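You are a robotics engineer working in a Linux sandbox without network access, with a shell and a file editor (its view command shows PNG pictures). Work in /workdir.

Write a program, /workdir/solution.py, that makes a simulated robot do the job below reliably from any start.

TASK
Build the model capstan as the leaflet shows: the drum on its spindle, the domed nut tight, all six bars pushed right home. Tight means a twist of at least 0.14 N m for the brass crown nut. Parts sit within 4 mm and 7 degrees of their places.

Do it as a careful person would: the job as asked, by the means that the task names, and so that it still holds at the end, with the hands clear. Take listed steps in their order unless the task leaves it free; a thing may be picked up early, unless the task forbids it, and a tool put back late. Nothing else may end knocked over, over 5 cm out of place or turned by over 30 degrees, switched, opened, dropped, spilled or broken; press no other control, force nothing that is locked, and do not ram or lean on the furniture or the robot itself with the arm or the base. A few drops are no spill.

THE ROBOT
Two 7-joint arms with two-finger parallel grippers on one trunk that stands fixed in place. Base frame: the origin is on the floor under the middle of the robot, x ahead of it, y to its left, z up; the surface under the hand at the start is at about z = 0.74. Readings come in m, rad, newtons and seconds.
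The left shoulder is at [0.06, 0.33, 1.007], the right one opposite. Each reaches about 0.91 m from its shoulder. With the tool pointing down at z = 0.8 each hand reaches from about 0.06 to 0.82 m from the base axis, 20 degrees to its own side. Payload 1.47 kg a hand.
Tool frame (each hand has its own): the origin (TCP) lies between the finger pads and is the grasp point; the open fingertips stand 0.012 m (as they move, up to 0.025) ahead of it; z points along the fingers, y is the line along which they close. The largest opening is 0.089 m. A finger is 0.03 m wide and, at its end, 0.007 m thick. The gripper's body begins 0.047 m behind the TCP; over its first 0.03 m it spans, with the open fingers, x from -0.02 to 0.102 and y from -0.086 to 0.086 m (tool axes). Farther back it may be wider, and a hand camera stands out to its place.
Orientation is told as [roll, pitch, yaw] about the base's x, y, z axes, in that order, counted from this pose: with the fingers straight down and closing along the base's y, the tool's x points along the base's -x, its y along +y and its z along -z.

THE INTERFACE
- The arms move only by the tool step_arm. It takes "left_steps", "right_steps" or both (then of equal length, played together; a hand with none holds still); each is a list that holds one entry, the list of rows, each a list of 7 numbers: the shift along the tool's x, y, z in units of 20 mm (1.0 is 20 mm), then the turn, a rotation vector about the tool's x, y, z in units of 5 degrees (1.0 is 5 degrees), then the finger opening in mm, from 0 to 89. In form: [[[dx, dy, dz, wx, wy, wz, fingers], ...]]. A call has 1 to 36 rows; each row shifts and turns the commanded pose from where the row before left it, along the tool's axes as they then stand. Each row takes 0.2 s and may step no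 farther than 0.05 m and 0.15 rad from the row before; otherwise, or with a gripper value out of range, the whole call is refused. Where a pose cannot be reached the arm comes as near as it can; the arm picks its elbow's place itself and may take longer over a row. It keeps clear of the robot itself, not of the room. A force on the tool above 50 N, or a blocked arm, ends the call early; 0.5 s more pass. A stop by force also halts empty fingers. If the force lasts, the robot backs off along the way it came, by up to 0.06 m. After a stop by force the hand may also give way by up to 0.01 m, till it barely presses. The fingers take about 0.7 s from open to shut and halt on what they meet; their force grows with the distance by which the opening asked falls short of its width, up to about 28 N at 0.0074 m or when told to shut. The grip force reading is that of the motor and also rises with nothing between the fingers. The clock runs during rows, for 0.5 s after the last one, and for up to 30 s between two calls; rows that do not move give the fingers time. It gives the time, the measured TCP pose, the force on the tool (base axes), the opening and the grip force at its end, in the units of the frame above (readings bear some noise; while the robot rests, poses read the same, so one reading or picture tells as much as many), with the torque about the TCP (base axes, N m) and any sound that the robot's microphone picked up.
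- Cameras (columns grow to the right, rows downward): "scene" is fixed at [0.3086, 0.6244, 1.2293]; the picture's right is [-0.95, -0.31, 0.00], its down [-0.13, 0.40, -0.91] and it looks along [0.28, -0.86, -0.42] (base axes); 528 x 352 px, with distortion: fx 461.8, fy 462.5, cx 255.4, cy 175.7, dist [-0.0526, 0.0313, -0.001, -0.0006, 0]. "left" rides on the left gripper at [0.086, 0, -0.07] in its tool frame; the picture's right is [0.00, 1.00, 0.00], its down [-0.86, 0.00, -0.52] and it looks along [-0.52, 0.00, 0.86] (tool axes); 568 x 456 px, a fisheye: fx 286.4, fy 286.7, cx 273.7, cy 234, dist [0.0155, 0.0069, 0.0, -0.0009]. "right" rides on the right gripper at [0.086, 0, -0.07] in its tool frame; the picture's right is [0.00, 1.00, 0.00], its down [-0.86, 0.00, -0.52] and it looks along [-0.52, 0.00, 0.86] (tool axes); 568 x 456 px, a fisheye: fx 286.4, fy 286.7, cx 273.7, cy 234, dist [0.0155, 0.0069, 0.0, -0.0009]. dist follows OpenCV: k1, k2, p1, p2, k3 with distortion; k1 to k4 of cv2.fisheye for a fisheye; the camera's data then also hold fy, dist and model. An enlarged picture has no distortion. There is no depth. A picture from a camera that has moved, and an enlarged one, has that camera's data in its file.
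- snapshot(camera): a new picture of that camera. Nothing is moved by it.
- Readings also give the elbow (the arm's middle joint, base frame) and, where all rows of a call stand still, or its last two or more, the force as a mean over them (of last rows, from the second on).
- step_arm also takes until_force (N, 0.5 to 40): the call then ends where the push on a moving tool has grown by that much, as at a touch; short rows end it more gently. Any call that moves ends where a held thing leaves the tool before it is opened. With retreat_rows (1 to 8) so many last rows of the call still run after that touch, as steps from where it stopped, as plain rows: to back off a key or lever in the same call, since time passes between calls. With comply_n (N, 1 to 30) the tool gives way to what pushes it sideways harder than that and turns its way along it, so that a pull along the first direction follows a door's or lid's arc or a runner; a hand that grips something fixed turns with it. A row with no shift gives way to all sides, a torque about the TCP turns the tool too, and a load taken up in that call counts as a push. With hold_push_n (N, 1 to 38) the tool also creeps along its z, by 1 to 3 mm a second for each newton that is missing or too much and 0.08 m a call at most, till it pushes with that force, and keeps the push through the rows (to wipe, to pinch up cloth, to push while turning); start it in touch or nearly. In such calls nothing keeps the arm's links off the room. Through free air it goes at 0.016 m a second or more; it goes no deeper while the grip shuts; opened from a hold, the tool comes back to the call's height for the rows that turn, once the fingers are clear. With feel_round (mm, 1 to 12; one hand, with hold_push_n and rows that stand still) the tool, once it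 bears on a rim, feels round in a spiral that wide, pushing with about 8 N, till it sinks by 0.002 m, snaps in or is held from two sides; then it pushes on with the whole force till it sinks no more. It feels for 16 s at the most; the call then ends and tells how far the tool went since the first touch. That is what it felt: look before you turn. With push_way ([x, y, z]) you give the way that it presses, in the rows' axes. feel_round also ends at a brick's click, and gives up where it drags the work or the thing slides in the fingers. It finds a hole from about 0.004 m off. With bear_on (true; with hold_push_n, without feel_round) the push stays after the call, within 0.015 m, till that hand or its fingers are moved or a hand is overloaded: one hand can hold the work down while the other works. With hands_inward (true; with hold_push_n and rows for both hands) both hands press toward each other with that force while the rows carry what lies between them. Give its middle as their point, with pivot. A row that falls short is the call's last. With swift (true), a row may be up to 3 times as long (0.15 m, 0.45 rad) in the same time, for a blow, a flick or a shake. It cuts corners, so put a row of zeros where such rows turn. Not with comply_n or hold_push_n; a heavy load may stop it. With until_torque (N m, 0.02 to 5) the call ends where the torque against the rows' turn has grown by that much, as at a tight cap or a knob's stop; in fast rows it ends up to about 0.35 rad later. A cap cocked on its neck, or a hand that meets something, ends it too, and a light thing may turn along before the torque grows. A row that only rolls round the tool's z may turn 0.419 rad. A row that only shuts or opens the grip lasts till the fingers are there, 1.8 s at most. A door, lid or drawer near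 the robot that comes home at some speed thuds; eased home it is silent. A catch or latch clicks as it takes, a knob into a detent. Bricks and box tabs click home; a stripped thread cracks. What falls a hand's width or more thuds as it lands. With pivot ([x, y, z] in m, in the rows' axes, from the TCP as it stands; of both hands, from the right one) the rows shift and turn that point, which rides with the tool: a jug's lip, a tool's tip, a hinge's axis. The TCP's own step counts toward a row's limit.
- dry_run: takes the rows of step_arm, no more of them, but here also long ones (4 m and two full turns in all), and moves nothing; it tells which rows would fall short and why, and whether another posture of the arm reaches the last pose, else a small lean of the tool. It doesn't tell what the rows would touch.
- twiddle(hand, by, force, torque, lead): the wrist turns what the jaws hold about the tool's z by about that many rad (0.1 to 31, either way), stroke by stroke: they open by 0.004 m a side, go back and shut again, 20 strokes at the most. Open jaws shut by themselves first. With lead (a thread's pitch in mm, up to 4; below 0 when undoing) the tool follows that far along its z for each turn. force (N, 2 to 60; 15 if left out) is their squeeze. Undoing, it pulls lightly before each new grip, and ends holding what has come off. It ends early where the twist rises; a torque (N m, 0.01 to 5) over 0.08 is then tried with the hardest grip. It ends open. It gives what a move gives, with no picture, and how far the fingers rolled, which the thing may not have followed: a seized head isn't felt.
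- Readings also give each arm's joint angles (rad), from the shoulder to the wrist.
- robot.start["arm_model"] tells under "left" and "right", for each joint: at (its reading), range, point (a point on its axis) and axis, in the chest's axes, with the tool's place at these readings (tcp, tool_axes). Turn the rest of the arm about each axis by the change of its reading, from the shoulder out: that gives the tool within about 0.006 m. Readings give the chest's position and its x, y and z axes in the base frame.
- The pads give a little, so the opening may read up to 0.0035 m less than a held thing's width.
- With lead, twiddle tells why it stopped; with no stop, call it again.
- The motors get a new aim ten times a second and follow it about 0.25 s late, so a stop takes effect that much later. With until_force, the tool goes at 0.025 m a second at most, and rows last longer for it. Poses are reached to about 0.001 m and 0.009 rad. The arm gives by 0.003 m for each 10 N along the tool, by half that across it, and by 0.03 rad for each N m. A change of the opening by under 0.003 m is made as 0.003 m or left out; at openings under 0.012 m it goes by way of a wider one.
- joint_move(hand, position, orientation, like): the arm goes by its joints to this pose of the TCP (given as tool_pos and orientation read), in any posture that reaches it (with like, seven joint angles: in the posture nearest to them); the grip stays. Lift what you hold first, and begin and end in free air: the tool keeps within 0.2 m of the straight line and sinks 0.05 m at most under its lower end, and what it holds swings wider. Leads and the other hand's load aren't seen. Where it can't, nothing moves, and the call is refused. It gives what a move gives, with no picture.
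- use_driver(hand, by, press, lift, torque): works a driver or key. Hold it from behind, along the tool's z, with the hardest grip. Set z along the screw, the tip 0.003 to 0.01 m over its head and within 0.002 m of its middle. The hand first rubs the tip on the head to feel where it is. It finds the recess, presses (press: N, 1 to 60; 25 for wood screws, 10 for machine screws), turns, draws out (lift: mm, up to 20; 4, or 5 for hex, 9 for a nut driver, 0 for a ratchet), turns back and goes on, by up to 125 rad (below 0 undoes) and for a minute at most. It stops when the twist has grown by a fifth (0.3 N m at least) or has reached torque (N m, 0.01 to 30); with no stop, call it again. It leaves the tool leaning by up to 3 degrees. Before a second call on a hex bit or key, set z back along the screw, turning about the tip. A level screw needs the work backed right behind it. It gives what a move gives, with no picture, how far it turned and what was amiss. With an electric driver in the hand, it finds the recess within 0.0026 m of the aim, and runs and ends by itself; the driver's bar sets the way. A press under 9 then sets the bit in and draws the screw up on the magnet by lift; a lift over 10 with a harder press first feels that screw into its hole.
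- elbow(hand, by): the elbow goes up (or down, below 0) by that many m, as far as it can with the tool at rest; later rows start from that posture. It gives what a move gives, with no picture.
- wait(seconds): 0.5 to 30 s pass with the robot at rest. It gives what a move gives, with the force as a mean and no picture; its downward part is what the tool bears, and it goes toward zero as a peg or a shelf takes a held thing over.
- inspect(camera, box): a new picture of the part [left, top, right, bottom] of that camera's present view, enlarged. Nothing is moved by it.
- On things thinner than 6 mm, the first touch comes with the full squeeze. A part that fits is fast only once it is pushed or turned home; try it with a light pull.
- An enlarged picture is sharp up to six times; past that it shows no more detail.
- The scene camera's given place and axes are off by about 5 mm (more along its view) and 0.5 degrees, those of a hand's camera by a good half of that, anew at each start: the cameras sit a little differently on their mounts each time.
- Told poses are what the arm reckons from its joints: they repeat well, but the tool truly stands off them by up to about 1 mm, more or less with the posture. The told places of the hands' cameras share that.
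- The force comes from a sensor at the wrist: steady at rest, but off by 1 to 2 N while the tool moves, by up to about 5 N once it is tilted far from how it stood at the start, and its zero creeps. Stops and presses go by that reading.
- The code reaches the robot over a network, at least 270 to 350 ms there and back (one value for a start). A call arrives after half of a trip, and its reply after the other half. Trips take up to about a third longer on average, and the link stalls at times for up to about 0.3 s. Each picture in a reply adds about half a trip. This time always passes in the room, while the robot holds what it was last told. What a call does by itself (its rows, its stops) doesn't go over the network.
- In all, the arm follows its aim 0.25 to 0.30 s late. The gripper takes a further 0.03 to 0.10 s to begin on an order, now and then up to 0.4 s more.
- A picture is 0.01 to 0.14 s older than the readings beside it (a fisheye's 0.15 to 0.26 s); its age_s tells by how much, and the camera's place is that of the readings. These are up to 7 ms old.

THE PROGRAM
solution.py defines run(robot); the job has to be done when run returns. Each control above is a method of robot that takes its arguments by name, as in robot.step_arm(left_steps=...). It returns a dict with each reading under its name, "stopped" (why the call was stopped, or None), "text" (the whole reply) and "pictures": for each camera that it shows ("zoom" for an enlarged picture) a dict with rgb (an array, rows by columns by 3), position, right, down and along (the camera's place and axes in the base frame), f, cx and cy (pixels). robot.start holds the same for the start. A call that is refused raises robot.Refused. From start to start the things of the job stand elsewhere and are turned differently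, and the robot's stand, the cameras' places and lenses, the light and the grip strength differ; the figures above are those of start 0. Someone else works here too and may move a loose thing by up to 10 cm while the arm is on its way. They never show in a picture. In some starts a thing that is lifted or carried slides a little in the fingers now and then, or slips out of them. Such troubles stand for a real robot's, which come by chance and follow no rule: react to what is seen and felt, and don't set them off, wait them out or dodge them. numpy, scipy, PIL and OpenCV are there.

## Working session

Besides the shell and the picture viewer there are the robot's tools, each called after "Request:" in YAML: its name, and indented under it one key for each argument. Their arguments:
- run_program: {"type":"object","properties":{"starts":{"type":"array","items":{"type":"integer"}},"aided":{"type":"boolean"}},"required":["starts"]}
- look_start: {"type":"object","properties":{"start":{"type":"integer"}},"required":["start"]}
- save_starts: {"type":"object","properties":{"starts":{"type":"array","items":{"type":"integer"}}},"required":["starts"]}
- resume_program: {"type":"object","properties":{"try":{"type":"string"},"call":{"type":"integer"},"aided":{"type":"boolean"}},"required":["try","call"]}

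Start 0 reads:
clock: 0.0
left_tool_pos: [0.4565, 0.0764, 1.0209]
left_orientation: [0.0, 0.0, 0.0]
left_force: [0.0, 0.0, 0.0]
left_ft_torque: [0.0, 0.0, 0.0]
left_width: 0.0889
left_grip_force: 0.1
left_joint angles: [0.504, -0.024, 0.065, 1.915, 0.002, 1.253, -2.573]
left_elbow: [0.0981, 0.3049, 1.301]
right_tool_pos: [0.4261, -0.4266, 1.0472]
right_orientation: [0.0, -0.002, 0.002]
right_force: [0.0, 0.0, 0.0]
right_ft_torque: [0.0, 0.0, 0.0]
right_width: 0.0889
right_grip_force: 0.0
right_joint angles: [-1.223, -0.513, 0.768, 2.138, 0.354, 1.398, 2.553]
right_elbow: [0.057, -0.2129, 1.2807]
chest position: [-0.0, -0.0001, 1.0071]
chest axes: [[1.0, 0.0004, 0.0], [-0.0004, 1.0, 0.0], [0.0, 0.0, 1.0]]
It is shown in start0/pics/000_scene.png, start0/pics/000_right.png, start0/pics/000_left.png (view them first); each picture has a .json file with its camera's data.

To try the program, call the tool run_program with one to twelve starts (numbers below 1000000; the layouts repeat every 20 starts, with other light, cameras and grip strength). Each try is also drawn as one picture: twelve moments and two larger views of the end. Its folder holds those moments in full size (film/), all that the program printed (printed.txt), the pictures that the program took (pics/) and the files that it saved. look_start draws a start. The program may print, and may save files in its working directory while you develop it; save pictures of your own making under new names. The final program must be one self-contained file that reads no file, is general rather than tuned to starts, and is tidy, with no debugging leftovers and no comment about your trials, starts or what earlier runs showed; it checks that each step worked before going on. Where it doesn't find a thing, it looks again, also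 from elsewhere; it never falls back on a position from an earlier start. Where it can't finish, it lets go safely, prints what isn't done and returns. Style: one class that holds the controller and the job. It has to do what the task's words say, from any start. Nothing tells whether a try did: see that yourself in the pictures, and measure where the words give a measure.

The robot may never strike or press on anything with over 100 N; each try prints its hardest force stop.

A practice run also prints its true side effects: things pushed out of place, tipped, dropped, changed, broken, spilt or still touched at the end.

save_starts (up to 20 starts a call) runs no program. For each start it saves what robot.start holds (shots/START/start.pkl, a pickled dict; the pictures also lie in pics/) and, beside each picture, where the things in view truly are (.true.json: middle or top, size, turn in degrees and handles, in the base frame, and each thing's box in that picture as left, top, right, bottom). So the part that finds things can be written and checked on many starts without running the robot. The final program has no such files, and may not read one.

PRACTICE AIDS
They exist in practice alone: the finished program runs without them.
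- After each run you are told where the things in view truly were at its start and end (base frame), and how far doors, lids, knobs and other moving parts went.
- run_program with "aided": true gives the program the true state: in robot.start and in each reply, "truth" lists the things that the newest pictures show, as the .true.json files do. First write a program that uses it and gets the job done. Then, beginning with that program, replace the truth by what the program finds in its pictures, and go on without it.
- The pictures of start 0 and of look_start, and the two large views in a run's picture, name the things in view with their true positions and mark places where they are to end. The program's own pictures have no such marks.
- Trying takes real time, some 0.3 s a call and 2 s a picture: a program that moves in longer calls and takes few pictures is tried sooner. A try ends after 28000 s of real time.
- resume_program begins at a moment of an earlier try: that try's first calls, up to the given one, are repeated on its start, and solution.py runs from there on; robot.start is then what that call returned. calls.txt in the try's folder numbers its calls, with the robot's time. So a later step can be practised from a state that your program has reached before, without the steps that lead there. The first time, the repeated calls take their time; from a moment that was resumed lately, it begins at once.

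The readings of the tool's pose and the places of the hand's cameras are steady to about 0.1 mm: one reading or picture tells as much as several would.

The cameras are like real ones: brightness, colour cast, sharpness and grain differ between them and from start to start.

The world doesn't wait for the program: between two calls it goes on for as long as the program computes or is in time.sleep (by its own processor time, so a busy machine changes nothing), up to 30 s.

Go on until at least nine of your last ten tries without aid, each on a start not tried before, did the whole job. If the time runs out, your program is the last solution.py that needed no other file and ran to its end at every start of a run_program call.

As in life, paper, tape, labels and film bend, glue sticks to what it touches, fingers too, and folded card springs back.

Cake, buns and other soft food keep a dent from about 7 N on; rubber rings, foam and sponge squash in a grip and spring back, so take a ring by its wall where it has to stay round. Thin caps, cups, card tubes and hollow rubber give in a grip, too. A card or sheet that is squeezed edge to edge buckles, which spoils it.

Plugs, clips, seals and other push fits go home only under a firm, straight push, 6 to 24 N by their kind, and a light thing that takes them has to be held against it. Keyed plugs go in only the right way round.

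```bash
cd /workdir; ls -laR . | head -50; cat start0/pics/*.json
```

```text
.:
total 16
drwxr-xr-x  4 agent agent 4096 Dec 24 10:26 .
drwxr-xr-x 22 root  root  4096 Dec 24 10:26 ..
drwxr-xr-x  2 agent agent 4096 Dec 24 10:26 pics
drwxr-xr-x  3 agent agent 4096 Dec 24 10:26 start0

./pics:
total 8
drwxr-xr-x 2 agent agent 4096 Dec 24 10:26 .
drwxr-xr-x 4 agent agent 4096 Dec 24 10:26 ..

./start0:
total 12
drwxr-xr-x 3 agent agent 4096 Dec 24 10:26 .
drwxr-xr-x 4 agent agent 4096 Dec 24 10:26 ..
drwxr-xr-x 2 agent agent 4096 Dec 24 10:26 pics

./start0/pics:
total 948
drwxr-xr-x 2 agent agent   4096 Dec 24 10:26 .
drwxr-xr-x 3 agent agent   4096 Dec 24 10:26 ..
-rw-r--r-- 1 agent agent    268 Jan  1  1970 000_left.json
-rw-r--r-- 1 agent agent 333635 Jan  1  1970 000_left.png
-rw-r--r-- 1 agent agent    267 Jan  1  1970 000_right.json
-rw-r--r-- 1 agent agent 329724 Jan  1  1970 000_right.png
-rw-r--r-- 1 agent agent    277 Jan  1  1970 000_scene.json
-rw-r--r-- 1 agent agent 280155 Jan  1  1970 000_scene.png
{"position": [0.3702, 0.0764, 1.0903], "right": [0.0007, 1.0, 0.0012], "down": [0.8565, -0.0012, 0.5162], "along": [0.5162, 0.0006, -0.8565], "f": 286.4, "cx": 273.7, "cy": 234.0, "fy": 286.7, "dist": [0.0155, 0.0069, 0.0, -0.0009], "model": "fisheye", "age_s": 0.236}{"position": [0.3404, -0.427, 1.1166], "right": [-0.0001, 1.0, 0.0008], "down": [0.856, -0.0004, 0.5169], "along": [0.5169, 0.0007, -0.856], "f": 286.4, "cx": 273.7, "cy": 234.0, "fy": 286.7, "dist": [0.0155, 0.0069, 0.0, -0.0009], "model": "fisheye", "age_s": 0.244}{"position": [0.3086, 0.6244, 1.2293], "right": [-0.9499, -0.3124, 0.0], "down": [-0.1323, 0.4023, -0.9059], "along": [0.283, -0.8606, -0.4234], "f": 461.8, "cx": 255.4, "cy": 175.7, "fy": 462.5, "dist": [-0.0526, 0.0313, -0.001, -0.0006,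 0], "model": "radial", "age_s": 0.027}
```

View /workdir/start0/pics/000_scene.png

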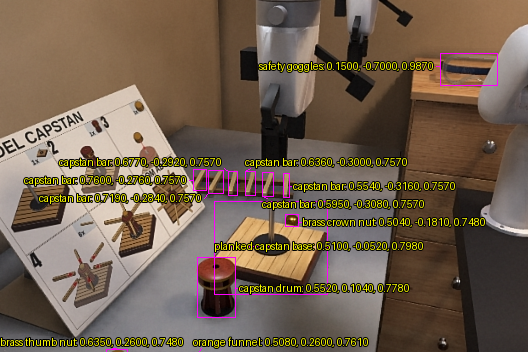

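View /workdir/start0/pics/000_right.png

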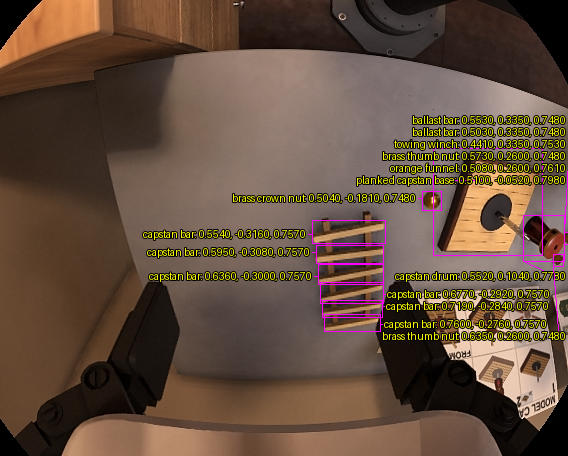

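View /workdir/start0/pics/000_left.png

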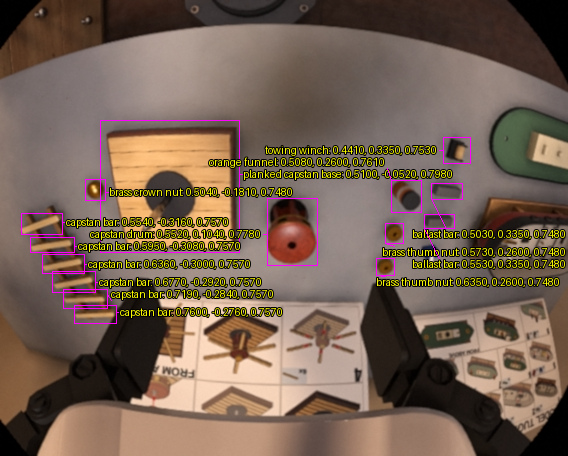

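Request:
save_starts:
  starts: [0,1,2,3,4,5,6,7,8,9,10,11,12,13,14,15,16,17,18,19]

```text
shots/0: start.pkl, pics/000_scene.true.json, pics/000_right.true.json, pics/000_left.true.json
shots/1: start.pkl, pics/000_scene.true.json, pics/000_right.true.json, pics/000_left.true.json
shots/2: start.pkl, pics/000_scene.true.json, pics/000_right.true.json, pics/000_left.true.json
shots/3: start.pkl, pics/000_scene.true.json, pics/000_right.true.json, pics/000_left.true.json
shots/4: start.pkl, pics/000_scene.true.json, pics/000_right.true.json, pics/000_left.true.json
shots/5: start.pkl, pics/000_scene.true.json, pics/000_right.true.json, pics/000_left.true.json
shots/6: start.pkl, pics/000_scene.true.json, pics/000_right.true.json, pics/000_left.true.json
shots/7: start.pkl, pics/000_scene.true.json, pics/000_right.true.json, pics/000_left.true.json
shots/8: start.pkl, pics/000_scene.true.json, pics/000_right.true.json, pics/000_left.true.json
shots/9: start.pkl, pics/000_scene.true.json, pics/000_right.true.json, pics/000_left.true.json
shots/10: start.pkl, pics/000_scene.true.json, pics/000_right.true.json, pics/000_left.true.json
shots/11: start.pkl, pics/000_scene.true.json, pics/000_right.true.json, pics/000_left.true.json
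shots/12: start.pkl, pics/000_scene.true.json, pics/000_right.true.json, pics/000_left.true.json
shots/13: start.pkl, pics/000_scene.true.json, pics/000_right.true.json, pics/000_left.true.json
shots/14: start.pkl, pics/000_scene.true.json, pics/000_right.true.json, pics/000_left.true.json
shots/15: start.pkl, pics/000_scene.true.json, pics/000_right.true.json, pics/000_left.true.json
shots/16: start.pkl, pics/000_scene.true.json, pics/000_right.true.json, pics/000_left.true.json
shots/17: start.pkl, pics/000_scene.true.json, pics/000_right.true.json, pics/000_left.true.json
shots/18: start.pkl, pics/000_scene.true.json, pics/000_right.true.json, pics/000_left.true.json
shots/19: start.pkl, pics/000_scene.true.json, pics/000_right.true.json, pics/000_left.true.json
```

```bash
cd /workdir; ls; nproc; free -g; python3 -c "import cv2, numpy, scipy, sys; print(cv2.__version__, numpy.__version__, scipy.__version__, sys.version)"; pip list 2>/dev/null | head -50
```

```text
pics
shots
start0
2
               total        used        free      shared  buff/cache   available
Mem:               3           0           3           0           0           3
Swap:              0           0           0
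4.12.0 2.3.5 1.16.1 3.13.15 (main, Aug  5 2026, 12:25:43) [GCC 15.3.0]
```

```bash
cd /workdir; ls -R shots/0; cat shots/0/pics/000_left.true.json; echo; python3 -c "
import pickle
d=pickle.load(open('shots/0/start.pkl','rb'))
for k,v in d.items():
    if k=='pictures':
        for c,p in v.items(): print(c,{kk:(vv.shape if kk=='rgb' else vv) for kk,vv in p.items()})
    else: print(k,':',v)
"
```

```text
shots/0:
pics
start.pkl

shots/0/pics:
000_left.json
000_left.png
000_left.true.json
000_right.json
000_right.png
000_right.true.json
000_scene.json
000_scene.png
000_scene.true.json
{"time_s": 0.0, "things": [{"name": "planked capstan base", "centre": [0.51, -0.052, 0.798], "size": [0.17, 0.17, 0.116], "yaw": -93.0, "tilt": 0, "foot_top_z": [0.74, 0.856], "box": [100, 120, 239, 252]}, {"name": "capstan drum", "centre": [0.552, 0.104, 0.778], "size": [0.058, 0.058, 0.076], "yaw": -97.0, "tilt": 0, "foot_top_z": [0.74, 0.816], "box": [267, 198, 317, 265]}, {"name": "capstan bar", "centre": [0.554, -0.316, 0.757], "size": [0.11, 0.01, 0.01], "yaw": -77.0, "tilt": 0, "foot_top_z": [0.752, 0.762], "box": [21, 213, 62, 234]}, {"name": "capstan bar", "centre": [0.595, -0.308, 0.757], "size": [0.11, 0.01, 0.01], "yaw": -82.0, "tilt": 0, "foot_top_z": [0.752, 0.762], "box": [30, 237, 74, 252]}, {"name": "capstan bar", "centre": [0.636, -0.3, 0.757], "size": [0.11, 0.01, 0.01], "yaw": -78.0, "tilt": 0, "foot_top_z": [0.752, 0.762], "box": [42, 254, 84, 273]}, {"name": "capstan bar", "centre": [0.677, -0.292, 0.757], "size": [0.11, 0.01, 0.01], "yaw": -76.0, "tilt": 0, "foot_top_z": [0.752, 0.762], "box": [52, 271, 95, 292]}, {"name": "capstan bar", "centre": [0.719, -0.284, 0.757], "size": [0.11, 0.01, 0.01], "yaw": -81.0, "tilt": 0, "foot_top_z": [0.752, 0.762], "box": [63, 289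, 107, 308]}, {"name": "capstan bar", "centre": [0.76, -0.276, 0.757], "size": [0.11, 0.01, 0.01], "yaw": -79.0, "tilt": 0, "foot_top_z": [0.752, 0.762], "box": [74, 305, 116, 323]}, {"name": "brass crown nut", "centre": [0.504, -0.181, 0.748], "size": [0.026, 0.026, 0.017], "yaw": 45.0, "tilt": 0, "foot_top_z": [0.74, 0.757], "box": [85, 179, 105, 200]}, {"name": "orange funnel", "centre": [0.508, 0.26, 0.761], "size": [0.026, 0.026, 0.042], "yaw": -90.0, "tilt": 0, "foot_top_z": [0.74, 0.782], "box": [391, 180, 421, 212]}, {"name": "brass thumb nut", "centre": [0.573, 0.26, 0.748], "size": [0.025, 0.025, 0.016], "yaw": 90.0, "tilt": 0, "foot_top_z": [0.74, 0.756], "box": [385, 223, 403, 243]}, {"name": "safety goggles", "centre": [0.15, -0.7, 0.987], "size": [0.164, 0.159, 0.076], "yaw": -180.0, "tilt": 1, "foot_top_z": [0.949, 1.026]}, {"name": "brass thumb nut", "centre": [0.635, 0.26, 0.748], "size": [0.025, 0.025, 0.016], "yaw": 90.0, "tilt": 0, "foot_top_z": [0.74, 0.756], "box": [376, 258, 394, 275]}, {"name": "towing winch", "centre": [0.441, 0.335, 0.753], "size": [0.02, 0.028, 0.026], "yaw": -96.0, "tilt": 0, "foot_top_z": [0.74, 0.766], "box": [443, 137, 470, 163]}, {"name": "ballast bar", "centre": [0.503, 0.335, 0.748], "size": [0.044, 0.014, 0.016], "yaw": -93.0, "tilt": 0, "foot_top_z": [0.74, 0.756], "box": [431, 183, 462, 199]}, {"name": "ballast bar", "centre": [0.553, 0.335, 0.748], "size": [0.044, 0.014, 0.016], "yaw": -87.0, "tilt": 0, "foot_top_z": [0.74, 0.756], "box": [424, 214, 454, 228]}]}
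stopped : None
text : clock: 0.0
left_tool_pos: [0.4565, 0.0764, 1.0209]
left_orientation: [0.0, 0.0, 0.0]
left_force: [0.0, 0.0, 0.0]
left_ft_torque: [0.0, 0.0, 0.0]
left_width: 0.0889
left_grip_force: 0.1
left_joint angles: [0.504, -0.024, 0.065, 1.915, 0.002, 1.253, -2.573]
left_elbow: [0.0981, 0.3049, 1.301]
right_tool_pos: [0.4261, -0.4266, 1.0472]
right_orientation: [0.0, -0.002, 0.002]
right_force: [0.0, 0.0, 0.0]
right_ft_torque: [0.0, 0.0, 0.0]
right_width: 0.0889
right_grip_force: 0.0
right_joint angles: [-1.223, -0.513, 0.768, 2.138, 0.354, 1.398, 2.553]
right_elbow: [0.057, -0.2129, 1.2807]
chest position: [-0.0, -0.0001, 1.0071]
chest axes: [[1.0, 0.0004, 0.0], [-0.0004, 1.0, 0.0], [0.0, 0.0, 1.0]]
clock : 0.0
left_tool_pos : [0.4565, 0.0764, 1.0209]
left_orientation : [0.0, 0.0, 0.0]
left_force : [0.0, 0.0, 0.0]
left_ft_torque : [0.0, 0.0, 0.0]
left_width : 0.0889
left_grip_force : 0.1
left_joint angles : [0.504, -0.024, 0.065, 1.915, 0.002, 1.253, -2.573]
left_elbow : [0.0981, 0.3049, 1.301]
right_tool_pos : [0.4261, -0.4266, 1.0472]
right_orientation : [0.0, -0.002, 0.002]
right_force : [0.0, 0.0, 0.0]
right_ft_torque : [0.0, 0.0, 0.0]
right_width : 0.0889
right_grip_force : 0.0
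right_joint angles : [-1.223, -0.513, 0.768, 2.138, 0.354, 1.398, 2.553]
right_elbow : [0.057, -0.2129, 1.2807]
chest position : [-0.0, -0.0001, 1.0071]
chest axes : [[1.0, 0.0004, 0.0], [-0.0004, 1.0, 0.0], [0.0, 0.0, 1.0]]
scene {'position': array([0.3086, 0.6244, 1.2293]), 'right': array([-0.9499, -0.3124,  0.    ]), 'down': array([-0.1323,  0.4023, -0.9059]), 'along': array([ 0.283 , -0.8606, -0.4234]), 'f': 461.8, 'cx': 255.4, 'cy': 175.7, 'fy': 462.5, 'dist': array([-0.0526,  0.0313, -0.001 , -0.0006,  0.    ]), 'model': 'radial', 'age_s': 0.027, 'rgb': (352, 528, 3)}
right {'position': array([ 0.3404, -0.427 ,  1.1166]), 'right': array([-1.e-04,  1.e+00,  8.e-04]), 'down': array([ 8.560e-01, -4.000e-04,  5.169e-01]), 'along': array([ 5.169e-01,  7.000e-04, -8.560e-01]), 'f': 286.4, 'cx': 273.7, 'cy': 234.0, 'fy': 286.7, 'dist': array([ 0.0155,  0.0069,  0.    , -0.0009]), 'model': 'fisheye', 'age_s': 0.244, 'rgb': (456, 568, 3)}
left {'position': array([0.3702, 0.0764, 1.0903]), 'right': array([7.0e-04, 1.0e+00, 1.2e-03]), 'down': array([ 0.8565, -0.0012,  0.5162]), 'along': array([ 5.162e-01,  6.000e-04, -8.565e-01]), 'f': 286.4, 'cx': 273.7, 'cy': 234.0, 'fy': 286.7, 'dist': array([ 0.0155,  0.0069,  0.    , -0.0009]), 'model': 'fisheye', 'age_s': 0.236, 'rgb': (456, 568, 3)}
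arm_model : {'left': {'at': [0.50353, -0.02478, 0.06475, 1.9141, 0.00157, 1.25262, -2.57331], 'range': [[-3.05433, 3.05433], [-2.02458, 2.05949], [-3.05433, 3.05433], [-0.05236, 3.15905], [-3.05433, 3.05433], [-1.65806, 3.10669], [-3.05433, 3.05433]], 'point': [[0.06, 0.33, 0.0], [0.06, 0.33, 0.0], [0.0536, 0.3335, 0.2929], [0.0979, 0.3053, 0.2942], [0.3925, 0.1172, 0.2606], [0.3925, 0.1172, 0.2606], [0.4565, 0.0763, 0.1636]], 'axis': [[0.0, 0.0, -1.0], [0.4825, 0.8759, 0.0], [0.0218, -0.012, -0.9997], [0.5382, 0.8428, 0.0016], [-0.8007, 0.5108, 0.3131], [0.5378, 0.8431, 0.0001], [0.0001, -0.0002, 1.0]], 'slides': [False, False, False, False, False, False, False], 'tcp': [0.4565, 0.0763, 0.0138], 'tool_axes': [[-1.0, -0.0004, 0.0001], [-0.0004, 1.0, 0.0002], [-0.0001, 0.0002, -1.0]]}, 'right': {'at': [-1.22435, -0.51382, 0.76847, 2.1389, 0.35483, 1.39871, 2.55289], 'range': [[-3.05433, 3.05433], [-2.02458, 2.05949], [-3.05433, 3.05433], [-0.05236, 3.15905], [-3.05433, 3.05433], [-1.65806, 3.10669], [-3.05433, 3.05433]], 'point': [[0.06, -0.33, 0.0], [0.06, -0.33, 0.0], [0.0111, -0.1945, 0.2552], [0.0566, -0.2131, 0.2737], [0.3627, -0.3846, 0.2869], [0.3627, -0.3846, 0.2869], [0.426, -0.4268, 0.1899]], 'axis': [[0.0, 0.0, 1.0], [0.9406, 0.3396, 0.0], [-0.1669, 0.4623, 0.8709], [0.4707, 0.8135, -0.3416], [0.8201, -0.5462, -0.1706], [0.5544, 0.8322, 0.0008], [0.0009, 0.0003, -1.0]], 'slides': [False, False, False, False, False, False, False], 'tcp': [0.4262, -0.4267, 0.0401], 'tool_axes': [[-1.0, -0.0011, -0.0009], [-0.0011, 1.0, 0.0003], [0.0009, 0.0003, -1.0]]}}
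```

```bash
cd /workdir; mkdir -p dev; cat > dev/summ.py <<'E'
import json,pickle,glob
for s in range(20):
    th={}
    d=pickle.load(open(f'shots/{s}/start.pkl','rb'))
    for f in glob.glob(f'shots/{s}/pics/*.true.json'):
        for t in json.load(open(f))['things']:
            th[(t['name'],tuple(t['centre']))]=t
    print('==',s,'L',d['left_tool_pos'],d['left_orientation'],'R',d['right_tool_pos'],d['right_orientation'],'scene',d['pictures']['scene']['position'],d['pictures']['scene']['along'], d['chest position'])
    for k in sorted(th):
        t=th[k]
        if 'capstan' in t['name'] or 'crown' in t['name']: print('   ',t['name'],t['centre'],t['size'],t['yaw'],t['foot_top_z'])
    print('    others:',[(k[0],k[1][:2]) for k in sorted(th) if not('capstan' in k[0] or 'crown' in k[0])])
E
python3 dev/summ.py
```

```text
== 0 L [0.4565, 0.0764, 1.0209] [0.0, 0.0, 0.0] R [0.4261, -0.4266, 1.0472] [0.0, -0.002, 0.002] scene [0.3086 0.6244 1.2293] [ 0.283  -0.8606 -0.4234] [-0.0, -0.0001, 1.0071]
    brass crown nut [0.504, -0.181, 0.748] [0.026, 0.026, 0.017] 45.0 [0.74, 0.757]
    capstan bar [0.554, -0.316, 0.757] [0.11, 0.01, 0.01] -77.0 [0.752, 0.762]
    capstan bar [0.595, -0.308, 0.757] [0.11, 0.01, 0.01] -82.0 [0.752, 0.762]
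    capstan bar [0.636, -0.3, 0.757] [0.11, 0.01, 0.01] -78.0 [0.752, 0.762]
    capstan bar [0.677, -0.292, 0.757] [0.11, 0.01, 0.01] -76.0 [0.752, 0.762]
    capstan bar [0.719, -0.284, 0.757] [0.11, 0.01, 0.01] -81.0 [0.752, 0.762]
    capstan bar [0.76, -0.276, 0.757] [0.11, 0.01, 0.01] -79.0 [0.752, 0.762]
    capstan drum [0.552, 0.104, 0.778] [0.058, 0.058, 0.076] -97.0 [0.74, 0.816]
    planked capstan base [0.51, -0.052, 0.798] [0.17, 0.17, 0.116] -93.0 [0.74, 0.856]
    others: [('ballast bar', (0.503, 0.335)), ('ballast bar', (0.553, 0.335)), ('brass thumb nut', (0.573, 0.26)), ('brass thumb nut', (0.635, 0.26)), ('orange funnel', (0.508, 0.26)), ('safety goggles', (0.15, -0.7)), ('towing winch', (0.441, 0.335))]
== 1 L [0.4566, 0.0774, 1.0502] [-0.002, 0.002, 0.003] R [0.383, -0.2597, 1.0947] [0.0, -0.002, 0.0] scene [ 0.2552 -0.7561  1.2404] [ 0.327   0.8332 -0.4459] [0.0, 0.0002, 1.007]
    brass crown nut [0.487, -0.093, 0.748] [0.026, 0.026, 0.017] 43.0 [0.74, 0.757]
    capstan bar [0.493, -0.256, 0.757] [0.11, 0.01, 0.01] -87.0 [0.752, 0.762]
    capstan bar [0.535, -0.255, 0.757] [0.11, 0.01, 0.01] -92.0 [0.752, 0.762]
    capstan bar [0.577, -0.255, 0.757] [0.11, 0.01, 0.01] -88.0 [0.752, 0.762]
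    capstan bar [0.619, -0.254, 0.757] [0.11, 0.01, 0.01] -86.0 [0.752, 0.762]
    capstan bar [0.661, -0.253, 0.757] [0.11, 0.01, 0.01] -91.0 [0.752, 0.762]
    capstan bar [0.703, -0.253, 0.757] [0.11, 0.01, 0.01] -89.0 [0.752, 0.762]
    capstan drum [0.663, 0.158, 0.778] [0.058, 0.058, 0.076] 46.0 [0.74, 0.816]
    planked capstan base [0.679, -0.045, 0.798] [0.17, 0.17, 0.116] -93.0 [0.74, 0.856]
    others: [('ballast bar', (0.553, 0.385)), ('bar rest', (0.598, -0.254)), ('brass thumb nut', (0.623, 0.31)), ('brass thumb nut', (0.685, 0.31)), ('orange funnel', (0.558, 0.31)), ('safety goggles', (0.2, -0.65)), ('towing winch', (0.491, 0.385))]
== 2 L [0.4476, 0.1166, 0.9968] [0.0, -0.002, -0.002] R [0.4905, -0.3999, 0.9869] [0.0, -0.002, 0.0] scene [0.0517 0.5367 1.0655] [ 0.6278 -0.7397 -0.2424] [-0.0001, -0.0001, 1.0069]
    brass crown nut [0.474, 0.059, 0.748] [0.026, 0.026, 0.017] 148.0 [0.74, 0.757]
    capstan bar [0.52, -0.299, 0.757] [0.11, 0.01, 0.01] -73.0 [0.752, 0.762]
    capstan bar [0.561, -0.288, 0.757] [0.11, 0.01, 0.01] -78.0 [0.752, 0.762]
    capstan bar [0.601, -0.277, 0.757] [0.11, 0.01, 0.01] -74.0 [0.752, 0.762]
    capstan bar [0.642, -0.265, 0.757] [0.11, 0.01, 0.01] -72.0 [0.752, 0.762]
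    capstan bar [0.682, -0.254, 0.757] [0.11, 0.01, 0.01] -77.0 [0.752, 0.762]
    capstan bar [0.723, -0.243, 0.757] [0.11, 0.01, 0.01] -75.0 [0.752, 0.762]
    capstan drum [0.672, 0.155, 0.778] [0.058, 0.058, 0.076] -60.0 [0.74, 0.816]
    planked capstan base [0.64, -0.025, 0.798] [0.17, 0.17, 0.116] -141.0 [0.74, 0.856]
    others: [('ballast bar', (0.553, 0.385)), ('bar rest', (0.621, -0.271)), ('brass thumb nut', (0.623, 0.31)), ('brass thumb nut', (0.685, 0.31)), ('orange funnel', (0.558, 0.31)), ('safety goggles', (0.2, -0.65)), ('towing winch', (0.491, 0.385))]
== 3 L [0.4623, 0.0233, 0.9943] [0.0, -0.002, -0.002] R [0.4177, -0.3748, 1.0423] [-0.002, 0.0, 0.0] scene [0.2865 0.6524 1.2508] [ 0.2131 -0.8576 -0.468 ] [-0.0, -0.0001, 1.0069]
    brass crown nut [0.385, -0.082, 0.748] [0.026, 0.026, 0.017] 138.0 [0.74, 0.757]
    capstan bar [0.402, -0.211, 0.757] [0.11, 0.01, 0.01] -108.0 [0.752, 0.762]
    capstan bar [0.442, -0.225, 0.757] [0.11, 0.01, 0.01] -113.0 [0.752, 0.762]
    capstan bar [0.481, -0.24, 0.757] [0.11, 0.01, 0.01] -109.0 [0.752, 0.762]
    capstan bar [0.521, -0.254, 0.757] [0.11, 0.01, 0.01] -107.0 [0.752, 0.762]
    capstan bar [0.56, -0.269, 0.757] [0.11, 0.01, 0.01] -112.0 [0.752, 0.762]
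    capstan bar [0.599, -0.283, 0.757] [0.11, 0.01, 0.01] -110.0 [0.752, 0.762]
    capstan drum [0.468, 0.185, 0.778] [0.058, 0.058, 0.076] 47.0 [0.74, 0.816]
    capstan leaflet [0.808, -0.051, 0.873] [0.42, 0.193, 0.265] -93.0 [0.74, 1.005]
    planked capstan base [0.547, -0.031, 0.798] [0.17, 0.17, 0.116] -23.0 [0.74, 0.856]
    others: [('bar rest', (0.501, -0.247)), ('brass thumb nut', (0.573, 0.31)), ('brass thumb nut', (0.635, 0.31)), ('orange funnel', (0.508, 0.31)), ('safety goggles', (0.15, -0.65)), ('towing winch', (0.441, 0.385))]
== 4 L [0.3891, -0.0459, 1.0869] [0.0, 0.0, 0.002] R [0.4685, -0.438, 1.0293] [0.0, -0.002, 0.002] scene [-0.0407 -0.7984  1.2135] [ 0.6332  0.68   -0.3697] [-0.0002, 0.0001, 1.007]
    brass crown nut [0.435, -0.154, 0.748] [0.026, 0.026, 0.017] 35.0 [0.74, 0.757]
    capstan bar [0.453, -0.395, 0.757] [0.11, 0.01, 0.01] -62.0 [0.752, 0.762]
    capstan bar [0.491, -0.377, 0.757] [0.11, 0.01, 0.01] -67.0 [0.752, 0.762]
    capstan bar [0.529, -0.359, 0.757] [0.11, 0.01, 0.01] -63.0 [0.752, 0.762]
    capstan bar [0.567, -0.341, 0.757] [0.11, 0.01, 0.01] -61.0 [0.752, 0.762]
    capstan bar [0.604, -0.322, 0.757] [0.11, 0.01, 0.01] -66.0 [0.752, 0.762]
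    capstan bar [0.642, -0.304, 0.757] [0.11, 0.01, 0.01] -64.0 [0.752, 0.762]
    capstan drum [0.661, 0.088, 0.778] [0.058, 0.058, 0.076] -113.0 [0.74, 0.816]
    planked capstan base [0.645, -0.122, 0.798] [0.17, 0.17, 0.116] 80.0 [0.74, 0.856]
    others: [('bar rest', (0.548, -0.35)), ('orange funnel', (0.558, 0.21)), ('safety goggles', (0.2, -0.75))]
== 5 L [0.4584, 0.0647, 1.0185] [0.0, 0.0, -0.002] R [0.4574, -0.4098, 1.0938] [0.002, 0.001, 0.0] scene [0.1201 0.7242 1.0556] [ 0.4426 -0.8714 -0.2115] [-0.0001, -0.0002, 1.0069]
    brass crown nut [0.295, -0.192, 0.748] [0.026, 0.026, 0.017] 12.0 [0.74, 0.757]
    capstan bar [0.388, -0.189, 0.757] [0.11, 0.01, 0.01] -87.0 [0.752, 0.762]
    capstan bar [0.43, -0.188, 0.757] [0.11, 0.01, 0.01] -92.0 [0.752, 0.762]
    capstan bar [0.472, -0.187, 0.757] [0.11, 0.01, 0.01] -88.0 [0.752, 0.762]
    capstan bar [0.514, -0.186, 0.757] [0.11, 0.01, 0.01] -86.0 [0.752, 0.762]
    capstan bar [0.556, -0.185, 0.757] [0.11, 0.01, 0.01] -91.0 [0.752, 0.762]
    capstan bar [0.598, -0.184, 0.757] [0.11, 0.01, 0.01] -89.0 [0.752, 0.762]
    capstan drum [0.444, 0.178, 0.778] [0.058, 0.058, 0.076] -67.0 [0.74, 0.816]
    capstan leaflet [0.786, 0.058, 0.873] [0.42, 0.193, 0.265] -91.0 [0.74, 1.005]
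    planked capstan base [0.456, 0.025, 0.798] [0.17, 0.17, 0.116] 92.0 [0.74, 0.856]
    others: [('ballast bar', (0.453, 0.385)), ('ballast bar', (0.503, 0.385)), ('bar rest', (0.493, -0.186)), ('brass thumb nut', (0.523, 0.31)), ('brass thumb nut', (0.585, 0.31)), ('orange funnel', (0.458, 0.31))]
== 6 L [0.4626, -0.0133, 1.0127] [-0.002, -0.002, 0.0] R [0.418, -0.4669, 1.0722] [0.002, 0.002, -0.002] scene [0.384  0.6772 1.1685] [ 0.2014 -0.922  -0.3308] [0.0, 0.0002, 1.007]
    brass crown nut [0.445, -0.098, 0.748] [0.026, 0.026, 0.017] -147.0 [0.74, 0.757]
    capstan bar [0.442, -0.271, 0.757] [0.11, 0.01, 0.01] -112.0 [0.752, 0.762]
    capstan bar [0.48, -0.288, 0.757] [0.11, 0.01, 0.01] -117.0 [0.752, 0.762]
    capstan bar [0.518, -0.305, 0.757] [0.11, 0.01, 0.01] -113.0 [0.752, 0.762]
    capstan bar [0.557, -0.323, 0.757] [0.11, 0.01, 0.01] -111.0 [0.752, 0.762]
    capstan bar [0.595, -0.34, 0.757] [0.11, 0.01, 0.01] -116.0 [0.752, 0.762]
    capstan bar [0.633, -0.357, 0.757] [0.11, 0.01, 0.01] -114.0 [0.752, 0.762]
    capstan drum [0.577, 0.109, 0.778] [0.058, 0.058, 0.076] -55.0 [0.74, 0.816]
    planked capstan base [0.631, -0.075, 0.798] [0.17, 0.17, 0.116] -63.0 [0.74, 0.856]
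    others: [('ballast bar', (0.553, 0.335)), ('bar rest', (0.538, -0.314)), ('brass thumb nut', (0.623, 0.26)), ('brass thumb nut', (0.685, 0.26)), ('orange funnel', (0.558, 0.26)), ('safety goggles', (0.2, -0.7)), ('towing winch', (0.491, 0.335))]
== 7 L [0.4536, 0.0924, 1.0271] [0.0, 0.0, 0.0] R [0.388, -0.2525, 1.0534] [0.004, 0.002, -0.003] scene [ 0.4013 -0.8195  1.2119] [ 0.0589  0.9075 -0.4158] [0.0002, 0.0002, 1.0069]
    brass crown nut [0.42, -0.035, 0.748] [0.026, 0.026, 0.017] 82.0 [0.74, 0.757]
    capstan bar [0.467, -0.265, 0.757] [0.11, 0.01, 0.01] -73.0 [0.752, 0.762]
    capstan bar [0.508, -0.254, 0.757] [0.11, 0.01, 0.01] -78.0 [0.752, 0.762]
    capstan bar [0.548, -0.244, 0.757] [0.11, 0.01, 0.01] -74.0 [0.752, 0.762]
    capstan bar [0.589, -0.233, 0.757] [0.11, 0.01, 0.01] -72.0 [0.752, 0.762]
    capstan bar [0.629, -0.222, 0.757] [0.11, 0.01, 0.01] -77.0 [0.752, 0.762]
    capstan bar [0.67, -0.211, 0.757] [0.11, 0.01, 0.01] -75.0 [0.752, 0.762]
    capstan drum [0.52, 0.163, 0.778] [0.058, 0.058, 0.076] -89.0 [0.74, 0.816]
    planked capstan base [0.58, -0.008, 0.798] [0.17, 0.17, 0.116] -144.0 [0.74, 0.856]
    others: [('ballast bar', (0.503, 0.385)), ('ballast bar', (0.553, 0.385)), ('bar rest', (0.569, -0.238)), ('brass thumb nut', (0.573, 0.31)), ('brass thumb nut', (0.635, 0.31)), ('orange funnel', (0.508, 0.31)), ('towing winch', (0.441, 0.385))]
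== 8 L [0.385, 0.0747, 1.0629] [0.002, 0.0, 0.0] R [0.3579, -0.2933, 1.0902] [0.002, -0.002, 0.0] scene [0.0718 0.5992 1.0698] [ 0.516  -0.8351 -0.1906] [0.0, -0.0, 1.0072]
    brass crown nut [0.423, -0.132, 0.748] [0.026, 0.026, 0.017] -28.0 [0.74, 0.757]
    capstan bar [0.5, -0.245, 0.757] [0.11, 0.01, 0.01] -83.0 [0.752, 0.762]
    capstan bar [0.542, -0.242, 0.757] [0.11, 0.01, 0.01] -88.0 [0.752, 0.762]
    capstan bar [0.584, -0.238, 0.757] [0.11, 0.01, 0.01] -84.0 [0.752, 0.762]
    capstan bar [0.626, -0.235, 0.757] [0.11, 0.01, 0.01] -82.0 [0.752, 0.762]
    capstan bar [0.668, -0.232, 0.757] [0.11, 0.01, 0.01] -87.0 [0.752, 0.762]
    capstan bar [0.71, -0.228, 0.757] [0.11, 0.01, 0.01] -85.0 [0.752, 0.762]
    capstan drum [0.618, 0.153, 0.778] [0.058, 0.058, 0.076] -61.0 [0.74, 0.816]
    planked capstan base [0.601, -0.019, 0.798] [0.17, 0.17, 0.116] -78.0 [0.74, 0.856]
    others: [('bar rest', (0.605, -0.237)), ('brass thumb nut', (0.573, 0.31)), ('orange funnel', (0.508, 0.31)), ('safety goggles', (0.15, -0.65)), ('towing winch', (0.441, 0.385))]
== 9 L [0.3838, 0.0783, 1.0926] [0.0, 0.0, 0.0] R [0.3809, -0.2635, 1.0943] [0.0, -0.001, 0.0] scene [0.0767 0.6253 1.0968] [ 0.6056 -0.7695 -0.2029] [0.0, -0.0, 1.007]
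    brass crown nut [0.564, -0.054, 0.748] [0.026, 0.026, 0.017] 58.0 [0.74, 0.757]
    capstan bar [0.548, -0.258, 0.757] [0.11, 0.01, 0.01] -81.0 [0.752, 0.762]
    capstan bar [0.589, -0.253, 0.757] [0.11, 0.01, 0.01] -86.0 [0.752, 0.762]
    capstan bar [0.631, -0.248, 0.757] [0.11, 0.01, 0.01] -82.0 [0.752, 0.762]
    capstan bar [0.673, -0.243, 0.757] [0.11, 0.01, 0.01] -80.0 [0.752, 0.762]
    capstan bar [0.714, -0.238, 0.757] [0.11, 0.01, 0.01] -85.0 [0.752, 0.762]
    capstan bar [0.756, -0.233, 0.757] [0.11, 0.01, 0.01] -83.0 [0.752, 0.762]
    capstan drum [0.723, 0.191, 0.778] [0.058, 0.058, 0.076] -93.0 [0.74, 0.816]
    planked capstan base [0.709, -0.016, 0.798] [0.17, 0.17, 0.116] -12.0 [0.74, 0.856]
    others: [('bar rest', (0.652, -0.246)), ('safety goggles', (0.25, -0.65))]
== 10 L [0.3896, 0.0313, 1.0936] [0.002, 0.004, 0.0] R [0.4519, -0.4345, 1.0822] [0.0, 0.0, 0.002] scene [0.066  0.6457 1.2301] [ 0.4805 -0.797  -0.3658] [0.0001, 0.0, 1.007]
    brass crown nut [0.301, -0.11, 0.748] [0.026, 0.026, 0.017] -40.0 [0.74, 0.757]
    capstan bar [0.335, -0.212, 0.757] [0.11, 0.01, 0.01] -99.0 [0.752, 0.762]
    capstan bar [0.376, -0.22, 0.757] [0.11, 0.01, 0.01] -104.0 [0.752, 0.762]
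    capstan bar [0.417, -0.228, 0.757] [0.11, 0.01, 0.01] -100.0 [0.752, 0.762]
    capstan bar [0.458, -0.236, 0.757] [0.11, 0.01, 0.01] -98.0 [0.752, 0.762]
    capstan bar [0.5, -0.245, 0.757] [0.11, 0.01, 0.01] -103.0 [0.752, 0.762]
    capstan bar [0.541, -0.253, 0.757] [0.11, 0.01, 0.01] -101.0 [0.752, 0.762]
    capstan drum [0.535, 0.161, 0.778] [0.058, 0.058, 0.076] -113.0 [0.74, 0.816]
    capstan leaflet [0.754, 0.035, 0.873] [0.42, 0.193, 0.265] -88.0 [0.74, 1.005]
    planked capstan base [0.451, 0.015, 0.798] [0.17, 0.17, 0.116] -176.0 [0.74, 0.856]
    others: [('bar rest', (0.438, -0.232)), ('orange funnel', (0.458, 0.31))]
== 11 L [0.3885, -0.0508, 1.0858] [0.0, 0.0, 0.0] R [0.3652, -0.4261, 1.093] [0.0, -0.002, 0.0] scene [0.1146 0.5708 1.0892] [ 0.4786 -0.8512 -0.2152] [0.0001, 0.0001, 1.0069]
    brass crown nut [0.372, -0.211, 0.748] [0.026, 0.026, 0.017] 89.0 [0.74, 0.757]
    capstan bar [0.423, -0.304, 0.757] [0.11, 0.01, 0.01] -98.0 [0.752, 0.762]
    capstan bar [0.464, -0.312, 0.757] [0.11, 0.01, 0.01] -103.0 [0.752, 0.762]
    capstan bar [0.505, -0.319, 0.757] [0.11, 0.01, 0.01] -99.0 [0.752, 0.762]
    capstan bar [0.547, -0.327, 0.757] [0.11, 0.01, 0.01] -97.0 [0.752, 0.762]
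    capstan bar [0.588, -0.334, 0.757] [0.11, 0.01, 0.01] -102.0 [0.752, 0.762]
    capstan bar [0.629, -0.342, 0.757] [0.11, 0.01, 0.01] -100.0 [0.752, 0.762]
    capstan drum [0.556, 0.06, 0.778] [0.058, 0.058, 0.076] -122.0 [0.74, 0.816]
    planked capstan base [0.546, -0.113, 0.798] [0.17, 0.17, 0.116] 63.0 [0.74, 0.856]
    others: [('bar rest', (0.526, -0.323)), ('orange funnel', (0.508, 0.21)), ('safety goggles', (0.15, -0.75))]
== 12 L [0.5099, 0.0208, 0.9971] [0.002, -0.002, 0.0] R [0.4352, -0.4699, 1.0496] [0.0, 0.002, 0.004] scene [-0.0245 -0.7777  1.1452] [ 0.6681  0.6853 -0.29  ] [-0.0002, 0.0, 1.0069]
    brass crown nut [0.436, -0.085, 0.748] [0.026, 0.026, 0.017] -43.0 [0.74, 0.757]
    capstan bar [0.451, -0.316, 0.757] [0.11, 0.01, 0.01] -107.0 [0.752, 0.762]
    capstan bar [0.49, -0.33, 0.757] [0.11, 0.01, 0.01] -112.0 [0.752, 0.762]
    capstan bar [0.53, -0.344, 0.757] [0.11, 0.01, 0.01] -108.0 [0.752, 0.762]
    capstan bar [0.57, -0.358, 0.757] [0.11, 0.01, 0.01] -106.0 [0.752, 0.762]
    capstan bar [0.609, -0.372, 0.757] [0.11, 0.01, 0.01] -111.0 [0.752, 0.762]
    capstan bar [0.649, -0.386, 0.757] [0.11, 0.01, 0.01] -109.0 [0.752, 0.762]
    capstan drum [0.657, 0.027, 0.778] [0.058, 0.058, 0.076] -128.0 [0.74, 0.816]
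    planked capstan base [0.596, -0.141, 0.798] [0.17, 0.17, 0.116] -3.0 [0.74, 0.856]
    others: [('ballast bar', (0.553, 0.285)), ('bar rest', (0.55, -0.351)), ('brass thumb nut', (0.623, 0.21)), ('brass thumb nut', (0.685, 0.21)), ('orange funnel', (0.558, 0.21)), ('safety goggles', (0.2, -0.75)), ('towing winch', (0.491, 0.285))]
== 13 L [0.441, 0.1401, 0.9857] [0.0, 0.002, 0.002] R [0.4267, -0.3213, 1.0363] [0.0, 0.0, 0.0] scene [0.3928 0.6643 1.2107] [ 0.3081 -0.8598 -0.4072] [0.0001, -0.0, 1.007]
    brass crown nut [0.493, -0.099, 0.748] [0.026, 0.026, 0.017] -130.0 [0.74, 0.757]
    capstan bar [0.575, -0.191, 0.757] [0.11, 0.01, 0.01] -94.0 [0.752, 0.762]
    capstan bar [0.617, -0.195, 0.757] [0.11, 0.01, 0.01] -99.0 [0.752, 0.762]
    capstan bar [0.659, -0.199, 0.757] [0.11, 0.01, 0.01] -95.0 [0.752, 0.762]
    capstan bar [0.701, -0.204, 0.757] [0.11, 0.01, 0.01] -93.0 [0.752, 0.762]
    capstan bar [0.743, -0.208, 0.757] [0.11, 0.01, 0.01] -98.0 [0.752, 0.762]
    capstan bar [0.784, -0.212, 0.757] [0.11, 0.01, 0.01] -96.0 [0.752, 0.762]
    capstan drum [0.643, 0.183, 0.778] [0.058, 0.058, 0.076] -135.0 [0.74, 0.816]
    planked capstan base [0.704, -0.005, 0.798] [0.17, 0.17, 0.116] -164.0 [0.74, 0.856]
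    others: [('ballast bar', (0.603, 0.385)), ('ballast bar', (0.653, 0.385)), ('bar rest', (0.68, -0.202)), ('brass thumb nut', (0.673, 0.31)), ('orange funnel', (0.608, 0.31)), ('safety goggles', (0.25, -0.65)), ('towing winch', (0.541, 0.385))]
== 14 L [0.4625, -0.0121, 1.0097] [0.0, 0.0, 0.0] R [0.3573, -0.4108, 0.9869] [0.002, 0.0, -0.002] scene [0.1217 0.689  1.1773] [ 0.4212 -0.8439 -0.3324] [-0.0001, 0.0, 1.007]
    brass crown nut [0.389, -0.093, 0.748] [0.026, 0.026, 0.017] -134.0 [0.74, 0.757]
    capstan bar [0.395, -0.297, 0.757] [0.11, 0.01, 0.01] -97.0 [0.752, 0.762]
    capstan bar [0.437, -0.304, 0.757] [0.11, 0.01, 0.01] -102.0 [0.752, 0.762]
    capstan bar [0.478, -0.311, 0.757] [0.11, 0.01, 0.01] -98.0 [0.752, 0.762]
    capstan bar [0.52, -0.318, 0.757] [0.11, 0.01, 0.01] -96.0 [0.752, 0.762]
    capstan bar [0.561, -0.325, 0.757] [0.11, 0.01, 0.01] -101.0 [0.752, 0.762]
    capstan bar [0.603, -0.331, 0.757] [0.11, 0.01, 0.01] -99.0 [0.752, 0.762]
    capstan drum [0.574, 0.03, 0.778] [0.058, 0.058, 0.076] 90.0 [0.74, 0.816]
    capstan leaflet [0.745, 0.064, 0.873] [0.42, 0.193, 0.265] -90.0 [0.74, 1.005]
    planked capstan base [0.538, -0.111, 0.798] [0.17, 0.17, 0.116] -91.0 [0.74, 0.856]
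    others: [('ballast bar', (0.453, 0.335)), ('ballast bar', (0.503, 0.335)), ('bar rest', (0.499, -0.314)), ('brass thumb nut', (0.523, 0.26)), ('brass thumb nut', (0.585, 0.26)), ('orange funnel', (0.458, 0.26))]
== 15 L [0.3906, 0.0382, 1.0895] [-0.007, 0.004, 0.005] R [0.3638, -0.2858, 1.094] [-0.002, 0.0, 0.0] scene [0.0726 0.6684 1.1291] [ 0.4981 -0.826  -0.2638] [0.0002, 0.0002, 1.0069]
    brass crown nut [0.349, -0.048, 0.748] [0.026, 0.026, 0.017] -160.0 [0.74, 0.757]
    capstan bar [0.451, -0.276, 0.757] [0.11, 0.01, 0.01] -76.0 [0.752, 0.762]
    capstan bar [0.492, -0.267, 0.757] [0.11, 0.01, 0.01] -81.0 [0.752, 0.762]
    capstan bar [0.533, -0.258, 0.757] [0.11, 0.01, 0.01] -77.0 [0.752, 0.762]
    capstan bar [0.574, -0.249, 0.757] [0.11, 0.01, 0.01] -75.0 [0.752, 0.762]
    capstan bar [0.615, -0.24, 0.757] [0.11, 0.01, 0.01] -80.0 [0.752, 0.762]
    capstan bar [0.656, -0.232, 0.757] [0.11, 0.01, 0.01] -78.0 [0.752, 0.762]
    capstan drum [0.485, 0.159, 0.778] [0.058, 0.058, 0.076] -85.0 [0.74, 0.816]
    planked capstan base [0.535, -0.033, 0.798] [0.17, 0.17, 0.116] 124.0 [0.74, 0.856]
    others: [('bar rest', (0.554, -0.254)), ('orange funnel', (0.508, 0.31)), ('safety goggles', (0.15, -0.65))]
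== 16 L [0.4627, 0.0175, 1.0884] [0.0, 0.0, 0.002] R [0.4311, -0.4746, 1.0119] [-0.004, 0.0, 0.002] scene [0.2728 0.9472 1.3447] [ 0.191  -0.9015 -0.3884] [-0.0001, 0.0, 1.0069]
    brass crown nut [0.414, 0.048, 0.748] [0.026, 0.026, 0.017] -123.0 [0.74, 0.757]
    capstan bar [0.354, -0.315, 0.757] [0.11, 0.01, 0.01] -88.0 [0.752, 0.762]
    capstan bar [0.396, -0.315, 0.757] [0.11, 0.01, 0.01] -93.0 [0.752, 0.762]
    capstan bar [0.438, -0.315, 0.757] [0.11, 0.01, 0.01] -89.0 [0.752, 0.762]
    capstan bar [0.48, -0.315, 0.757] [0.11, 0.01, 0.01] -87.0 [0.752, 0.762]
    capstan bar [0.522, -0.315, 0.757] [0.11, 0.01, 0.01] -92.0 [0.752, 0.762]
    capstan bar [0.564, -0.314, 0.757] [0.11, 0.01, 0.01] -90.0 [0.752, 0.762]
    capstan drum [0.563, 0.105, 0.778] [0.058, 0.058, 0.076] -126.0 [0.74, 0.816]
    planked capstan base [0.636, -0.114, 0.798] [0.17, 0.17, 0.116] -12.0 [0.74, 0.856]
    others: [('ballast bar', (0.503, 0.285)), ('bar rest', (0.459, -0.315)), ('brass thumb nut', (0.573, 0.21)), ('brass thumb nut', (0.635, 0.21)), ('orange funnel', (0.508, 0.21)), ('safety goggles', (0.15, -0.75)), ('towing winch', (0.441, 0.285))]
== 17 L [0.3902, -0.0322, 1.0943] [0.0, 0.0, 0.0] R [0.4113, -0.4914, 1.0364] [0.0, 0.0, 0.0] scene [0.2981 0.5269 1.2681] [ 0.326  -0.8162 -0.4771] [-0.0, -0.0, 1.0072]
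    brass crown nut [0.44, -0.096, 0.748] [0.026, 0.026, 0.017] 112.0 [0.74, 0.757]
    capstan bar [0.51, -0.407, 0.757] [0.11, 0.01, 0.01] -64.0 [0.752, 0.762]
    capstan bar [0.549, -0.39, 0.757] [0.11, 0.01, 0.01] -69.0 [0.752, 0.762]
    capstan bar [0.587, -0.373, 0.757] [0.11, 0.01, 0.01] -65.0 [0.752, 0.762]
    capstan bar [0.626, -0.356, 0.757] [0.11, 0.01, 0.01] -63.0 [0.752, 0.762]
    capstan bar [0.664, -0.339, 0.757] [0.11, 0.01, 0.01] -68.0 [0.752, 0.762]
    capstan bar [0.703, -0.322, 0.757] [0.11, 0.01, 0.01] -66.0 [0.752, 0.762]
    capstan drum [0.509, 0.051, 0.778] [0.058, 0.058, 0.076] -103.0 [0.74, 0.816]
    planked capstan base [0.66, -0.107, 0.798] [0.17, 0.17, 0.116] -87.0 [0.74, 0.856]
    others: [('bar rest', (0.607, -0.365)), ('safety goggles', (0.25, -0.75))]
== 18 L [0.3844, 0.0752, 1.0534] [0.0, 0.0, 0.002] R [0.4082, -0.3437, 1.0325] [0.0, 0.0, 0.005] scene [0.2429 0.753  1.0858] [ 0.3184 -0.92   -0.2283] [0.0, 0.0, 1.0069]
    brass crown nut [0.381, 0.064, 0.748] [0.026, 0.026, 0.017] 153.0 [0.74, 0.757]
    capstan bar [0.45, -0.228, 0.757] [0.11, 0.01, 0.01] -108.0 [0.752, 0.762]
    capstan bar [0.489, -0.242, 0.757] [0.11, 0.01, 0.01] -113.0 [0.752, 0.762]
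    capstan bar [0.529, -0.257, 0.757] [0.11, 0.01, 0.01] -109.0 [0.752, 0.762]
    capstan bar [0.568, -0.271, 0.757] [0.11, 0.01, 0.01] -107.0 [0.752, 0.762]
    capstan bar [0.608, -0.285, 0.757] [0.11, 0.01, 0.01] -112.0 [0.752, 0.762]
    capstan bar [0.647, -0.3, 0.757] [0.11, 0.01, 0.01] -110.0 [0.752, 0.762]
    capstan drum [0.497, 0.207, 0.778] [0.058, 0.058, 0.076] -108.0 [0.74, 0.816]
    planked capstan base [0.55, -0.005, 0.798] [0.17, 0.17, 0.116] 132.0 [0.74, 0.856]
    others: [('ballast bar', (0.453, 0.385)), ('bar rest', (0.548, -0.264)), ('brass thumb nut', (0.523, 0.31)), ('brass thumb nut', (0.585, 0.31)), ('orange funnel', (0.458, 0.31)), ('safety goggles', (0.1, -0.65)), ('towing winch', (0.391, 0.385))]
== 19 L [0.3865, 0.0636, 1.0721] [-0.002, -0.002, 0.0] R [0.3833, -0.2597, 1.0945] [0.0, -0.002, 0.0] scene [ 0.3068 -0.8093  1.1437] [ 0.3632  0.8746 -0.3213] [-0.0001, 0.0, 1.0069]
    brass crown nut [0.449, 0.03, 0.748] [0.026, 0.026, 0.017] -154.0 [0.74, 0.757]
    capstan bar [0.574, -0.287, 0.757] [0.11, 0.01, 0.01] -69.0 [0.752, 0.762]
    capstan bar [0.614, -0.273, 0.757] [0.11, 0.01, 0.01] -74.0 [0.752, 0.762]
    capstan bar [0.654, -0.259, 0.757] [0.11, 0.01, 0.01] -70.0 [0.752, 0.762]
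    capstan bar [0.693, -0.245, 0.757] [0.11, 0.01, 0.01] -68.0 [0.752, 0.762]
    capstan bar [0.733, -0.232, 0.757] [0.11, 0.01, 0.01] -73.0 [0.752, 0.762]
    capstan bar [0.772, -0.218, 0.757] [0.11, 0.01, 0.01] -71.0 [0.752, 0.762]
    capstan drum [0.573, 0.15, 0.778] [0.058, 0.058, 0.076] -87.0 [0.74, 0.816]
    planked capstan base [0.74, -0.016, 0.798] [0.17, 0.17, 0.116] 106.0 [0.74, 0.856]
    others: [('safety goggles', (0.25, -0.65))]
```

```bash
cd /workdir; cat > dev/mont.py <<'E'
import sys,cv2,numpy as np
def mont(files,out,cols=3,scale=1.0,labels=None):
    ims=[cv2.imread(f) if isinstance(f,str) else f for f in files]
    h=max(i.shape[0] for i in ims); w=max(i.shape[1] for i in ims)
    rows=(len(ims)+cols-1)//cols
    M=np.zeros((rows*h,cols*w,3),np.uint8)
    for k,i in enumerate(ims):
        i=i.copy()
        if labels: cv2.putText(i,str(labels[k]),(5,18),0,0.6,(0,255,0),2)
        M[k//cols*h:k//cols*h+i.shape[0],k%cols*w:k%cols*w+i.shape[1]]=i
    if scale!=1: M=cv2.resize(M,None,fx=scale,fy=scale,interpolation=cv2.INTER_AREA if scale<1 else cv2.INTER_CUBIC)
    cv2.imwrite(out,M)
if __name__=='__main__':
    mont(sys.argv[4:],sys.argv[1],int(sys.argv[2]),float(sys.argv[3]),[f.split('/')[-1][:-4] for f in sys.argv[4:]])
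E
python3 -c "
import sys; sys.path.insert(0,'dev')
from mont import mont
mont([f'shots/{s}/pics/000_left.png' for s in range(9)],'dev/a.png',3,1,list(range(9)))
mont([f'shots/{s}/pics/000_scene.png' for s in range(12)],'dev/b.png',3,1,list(range(12)))
"
```

```text
(no output)
```

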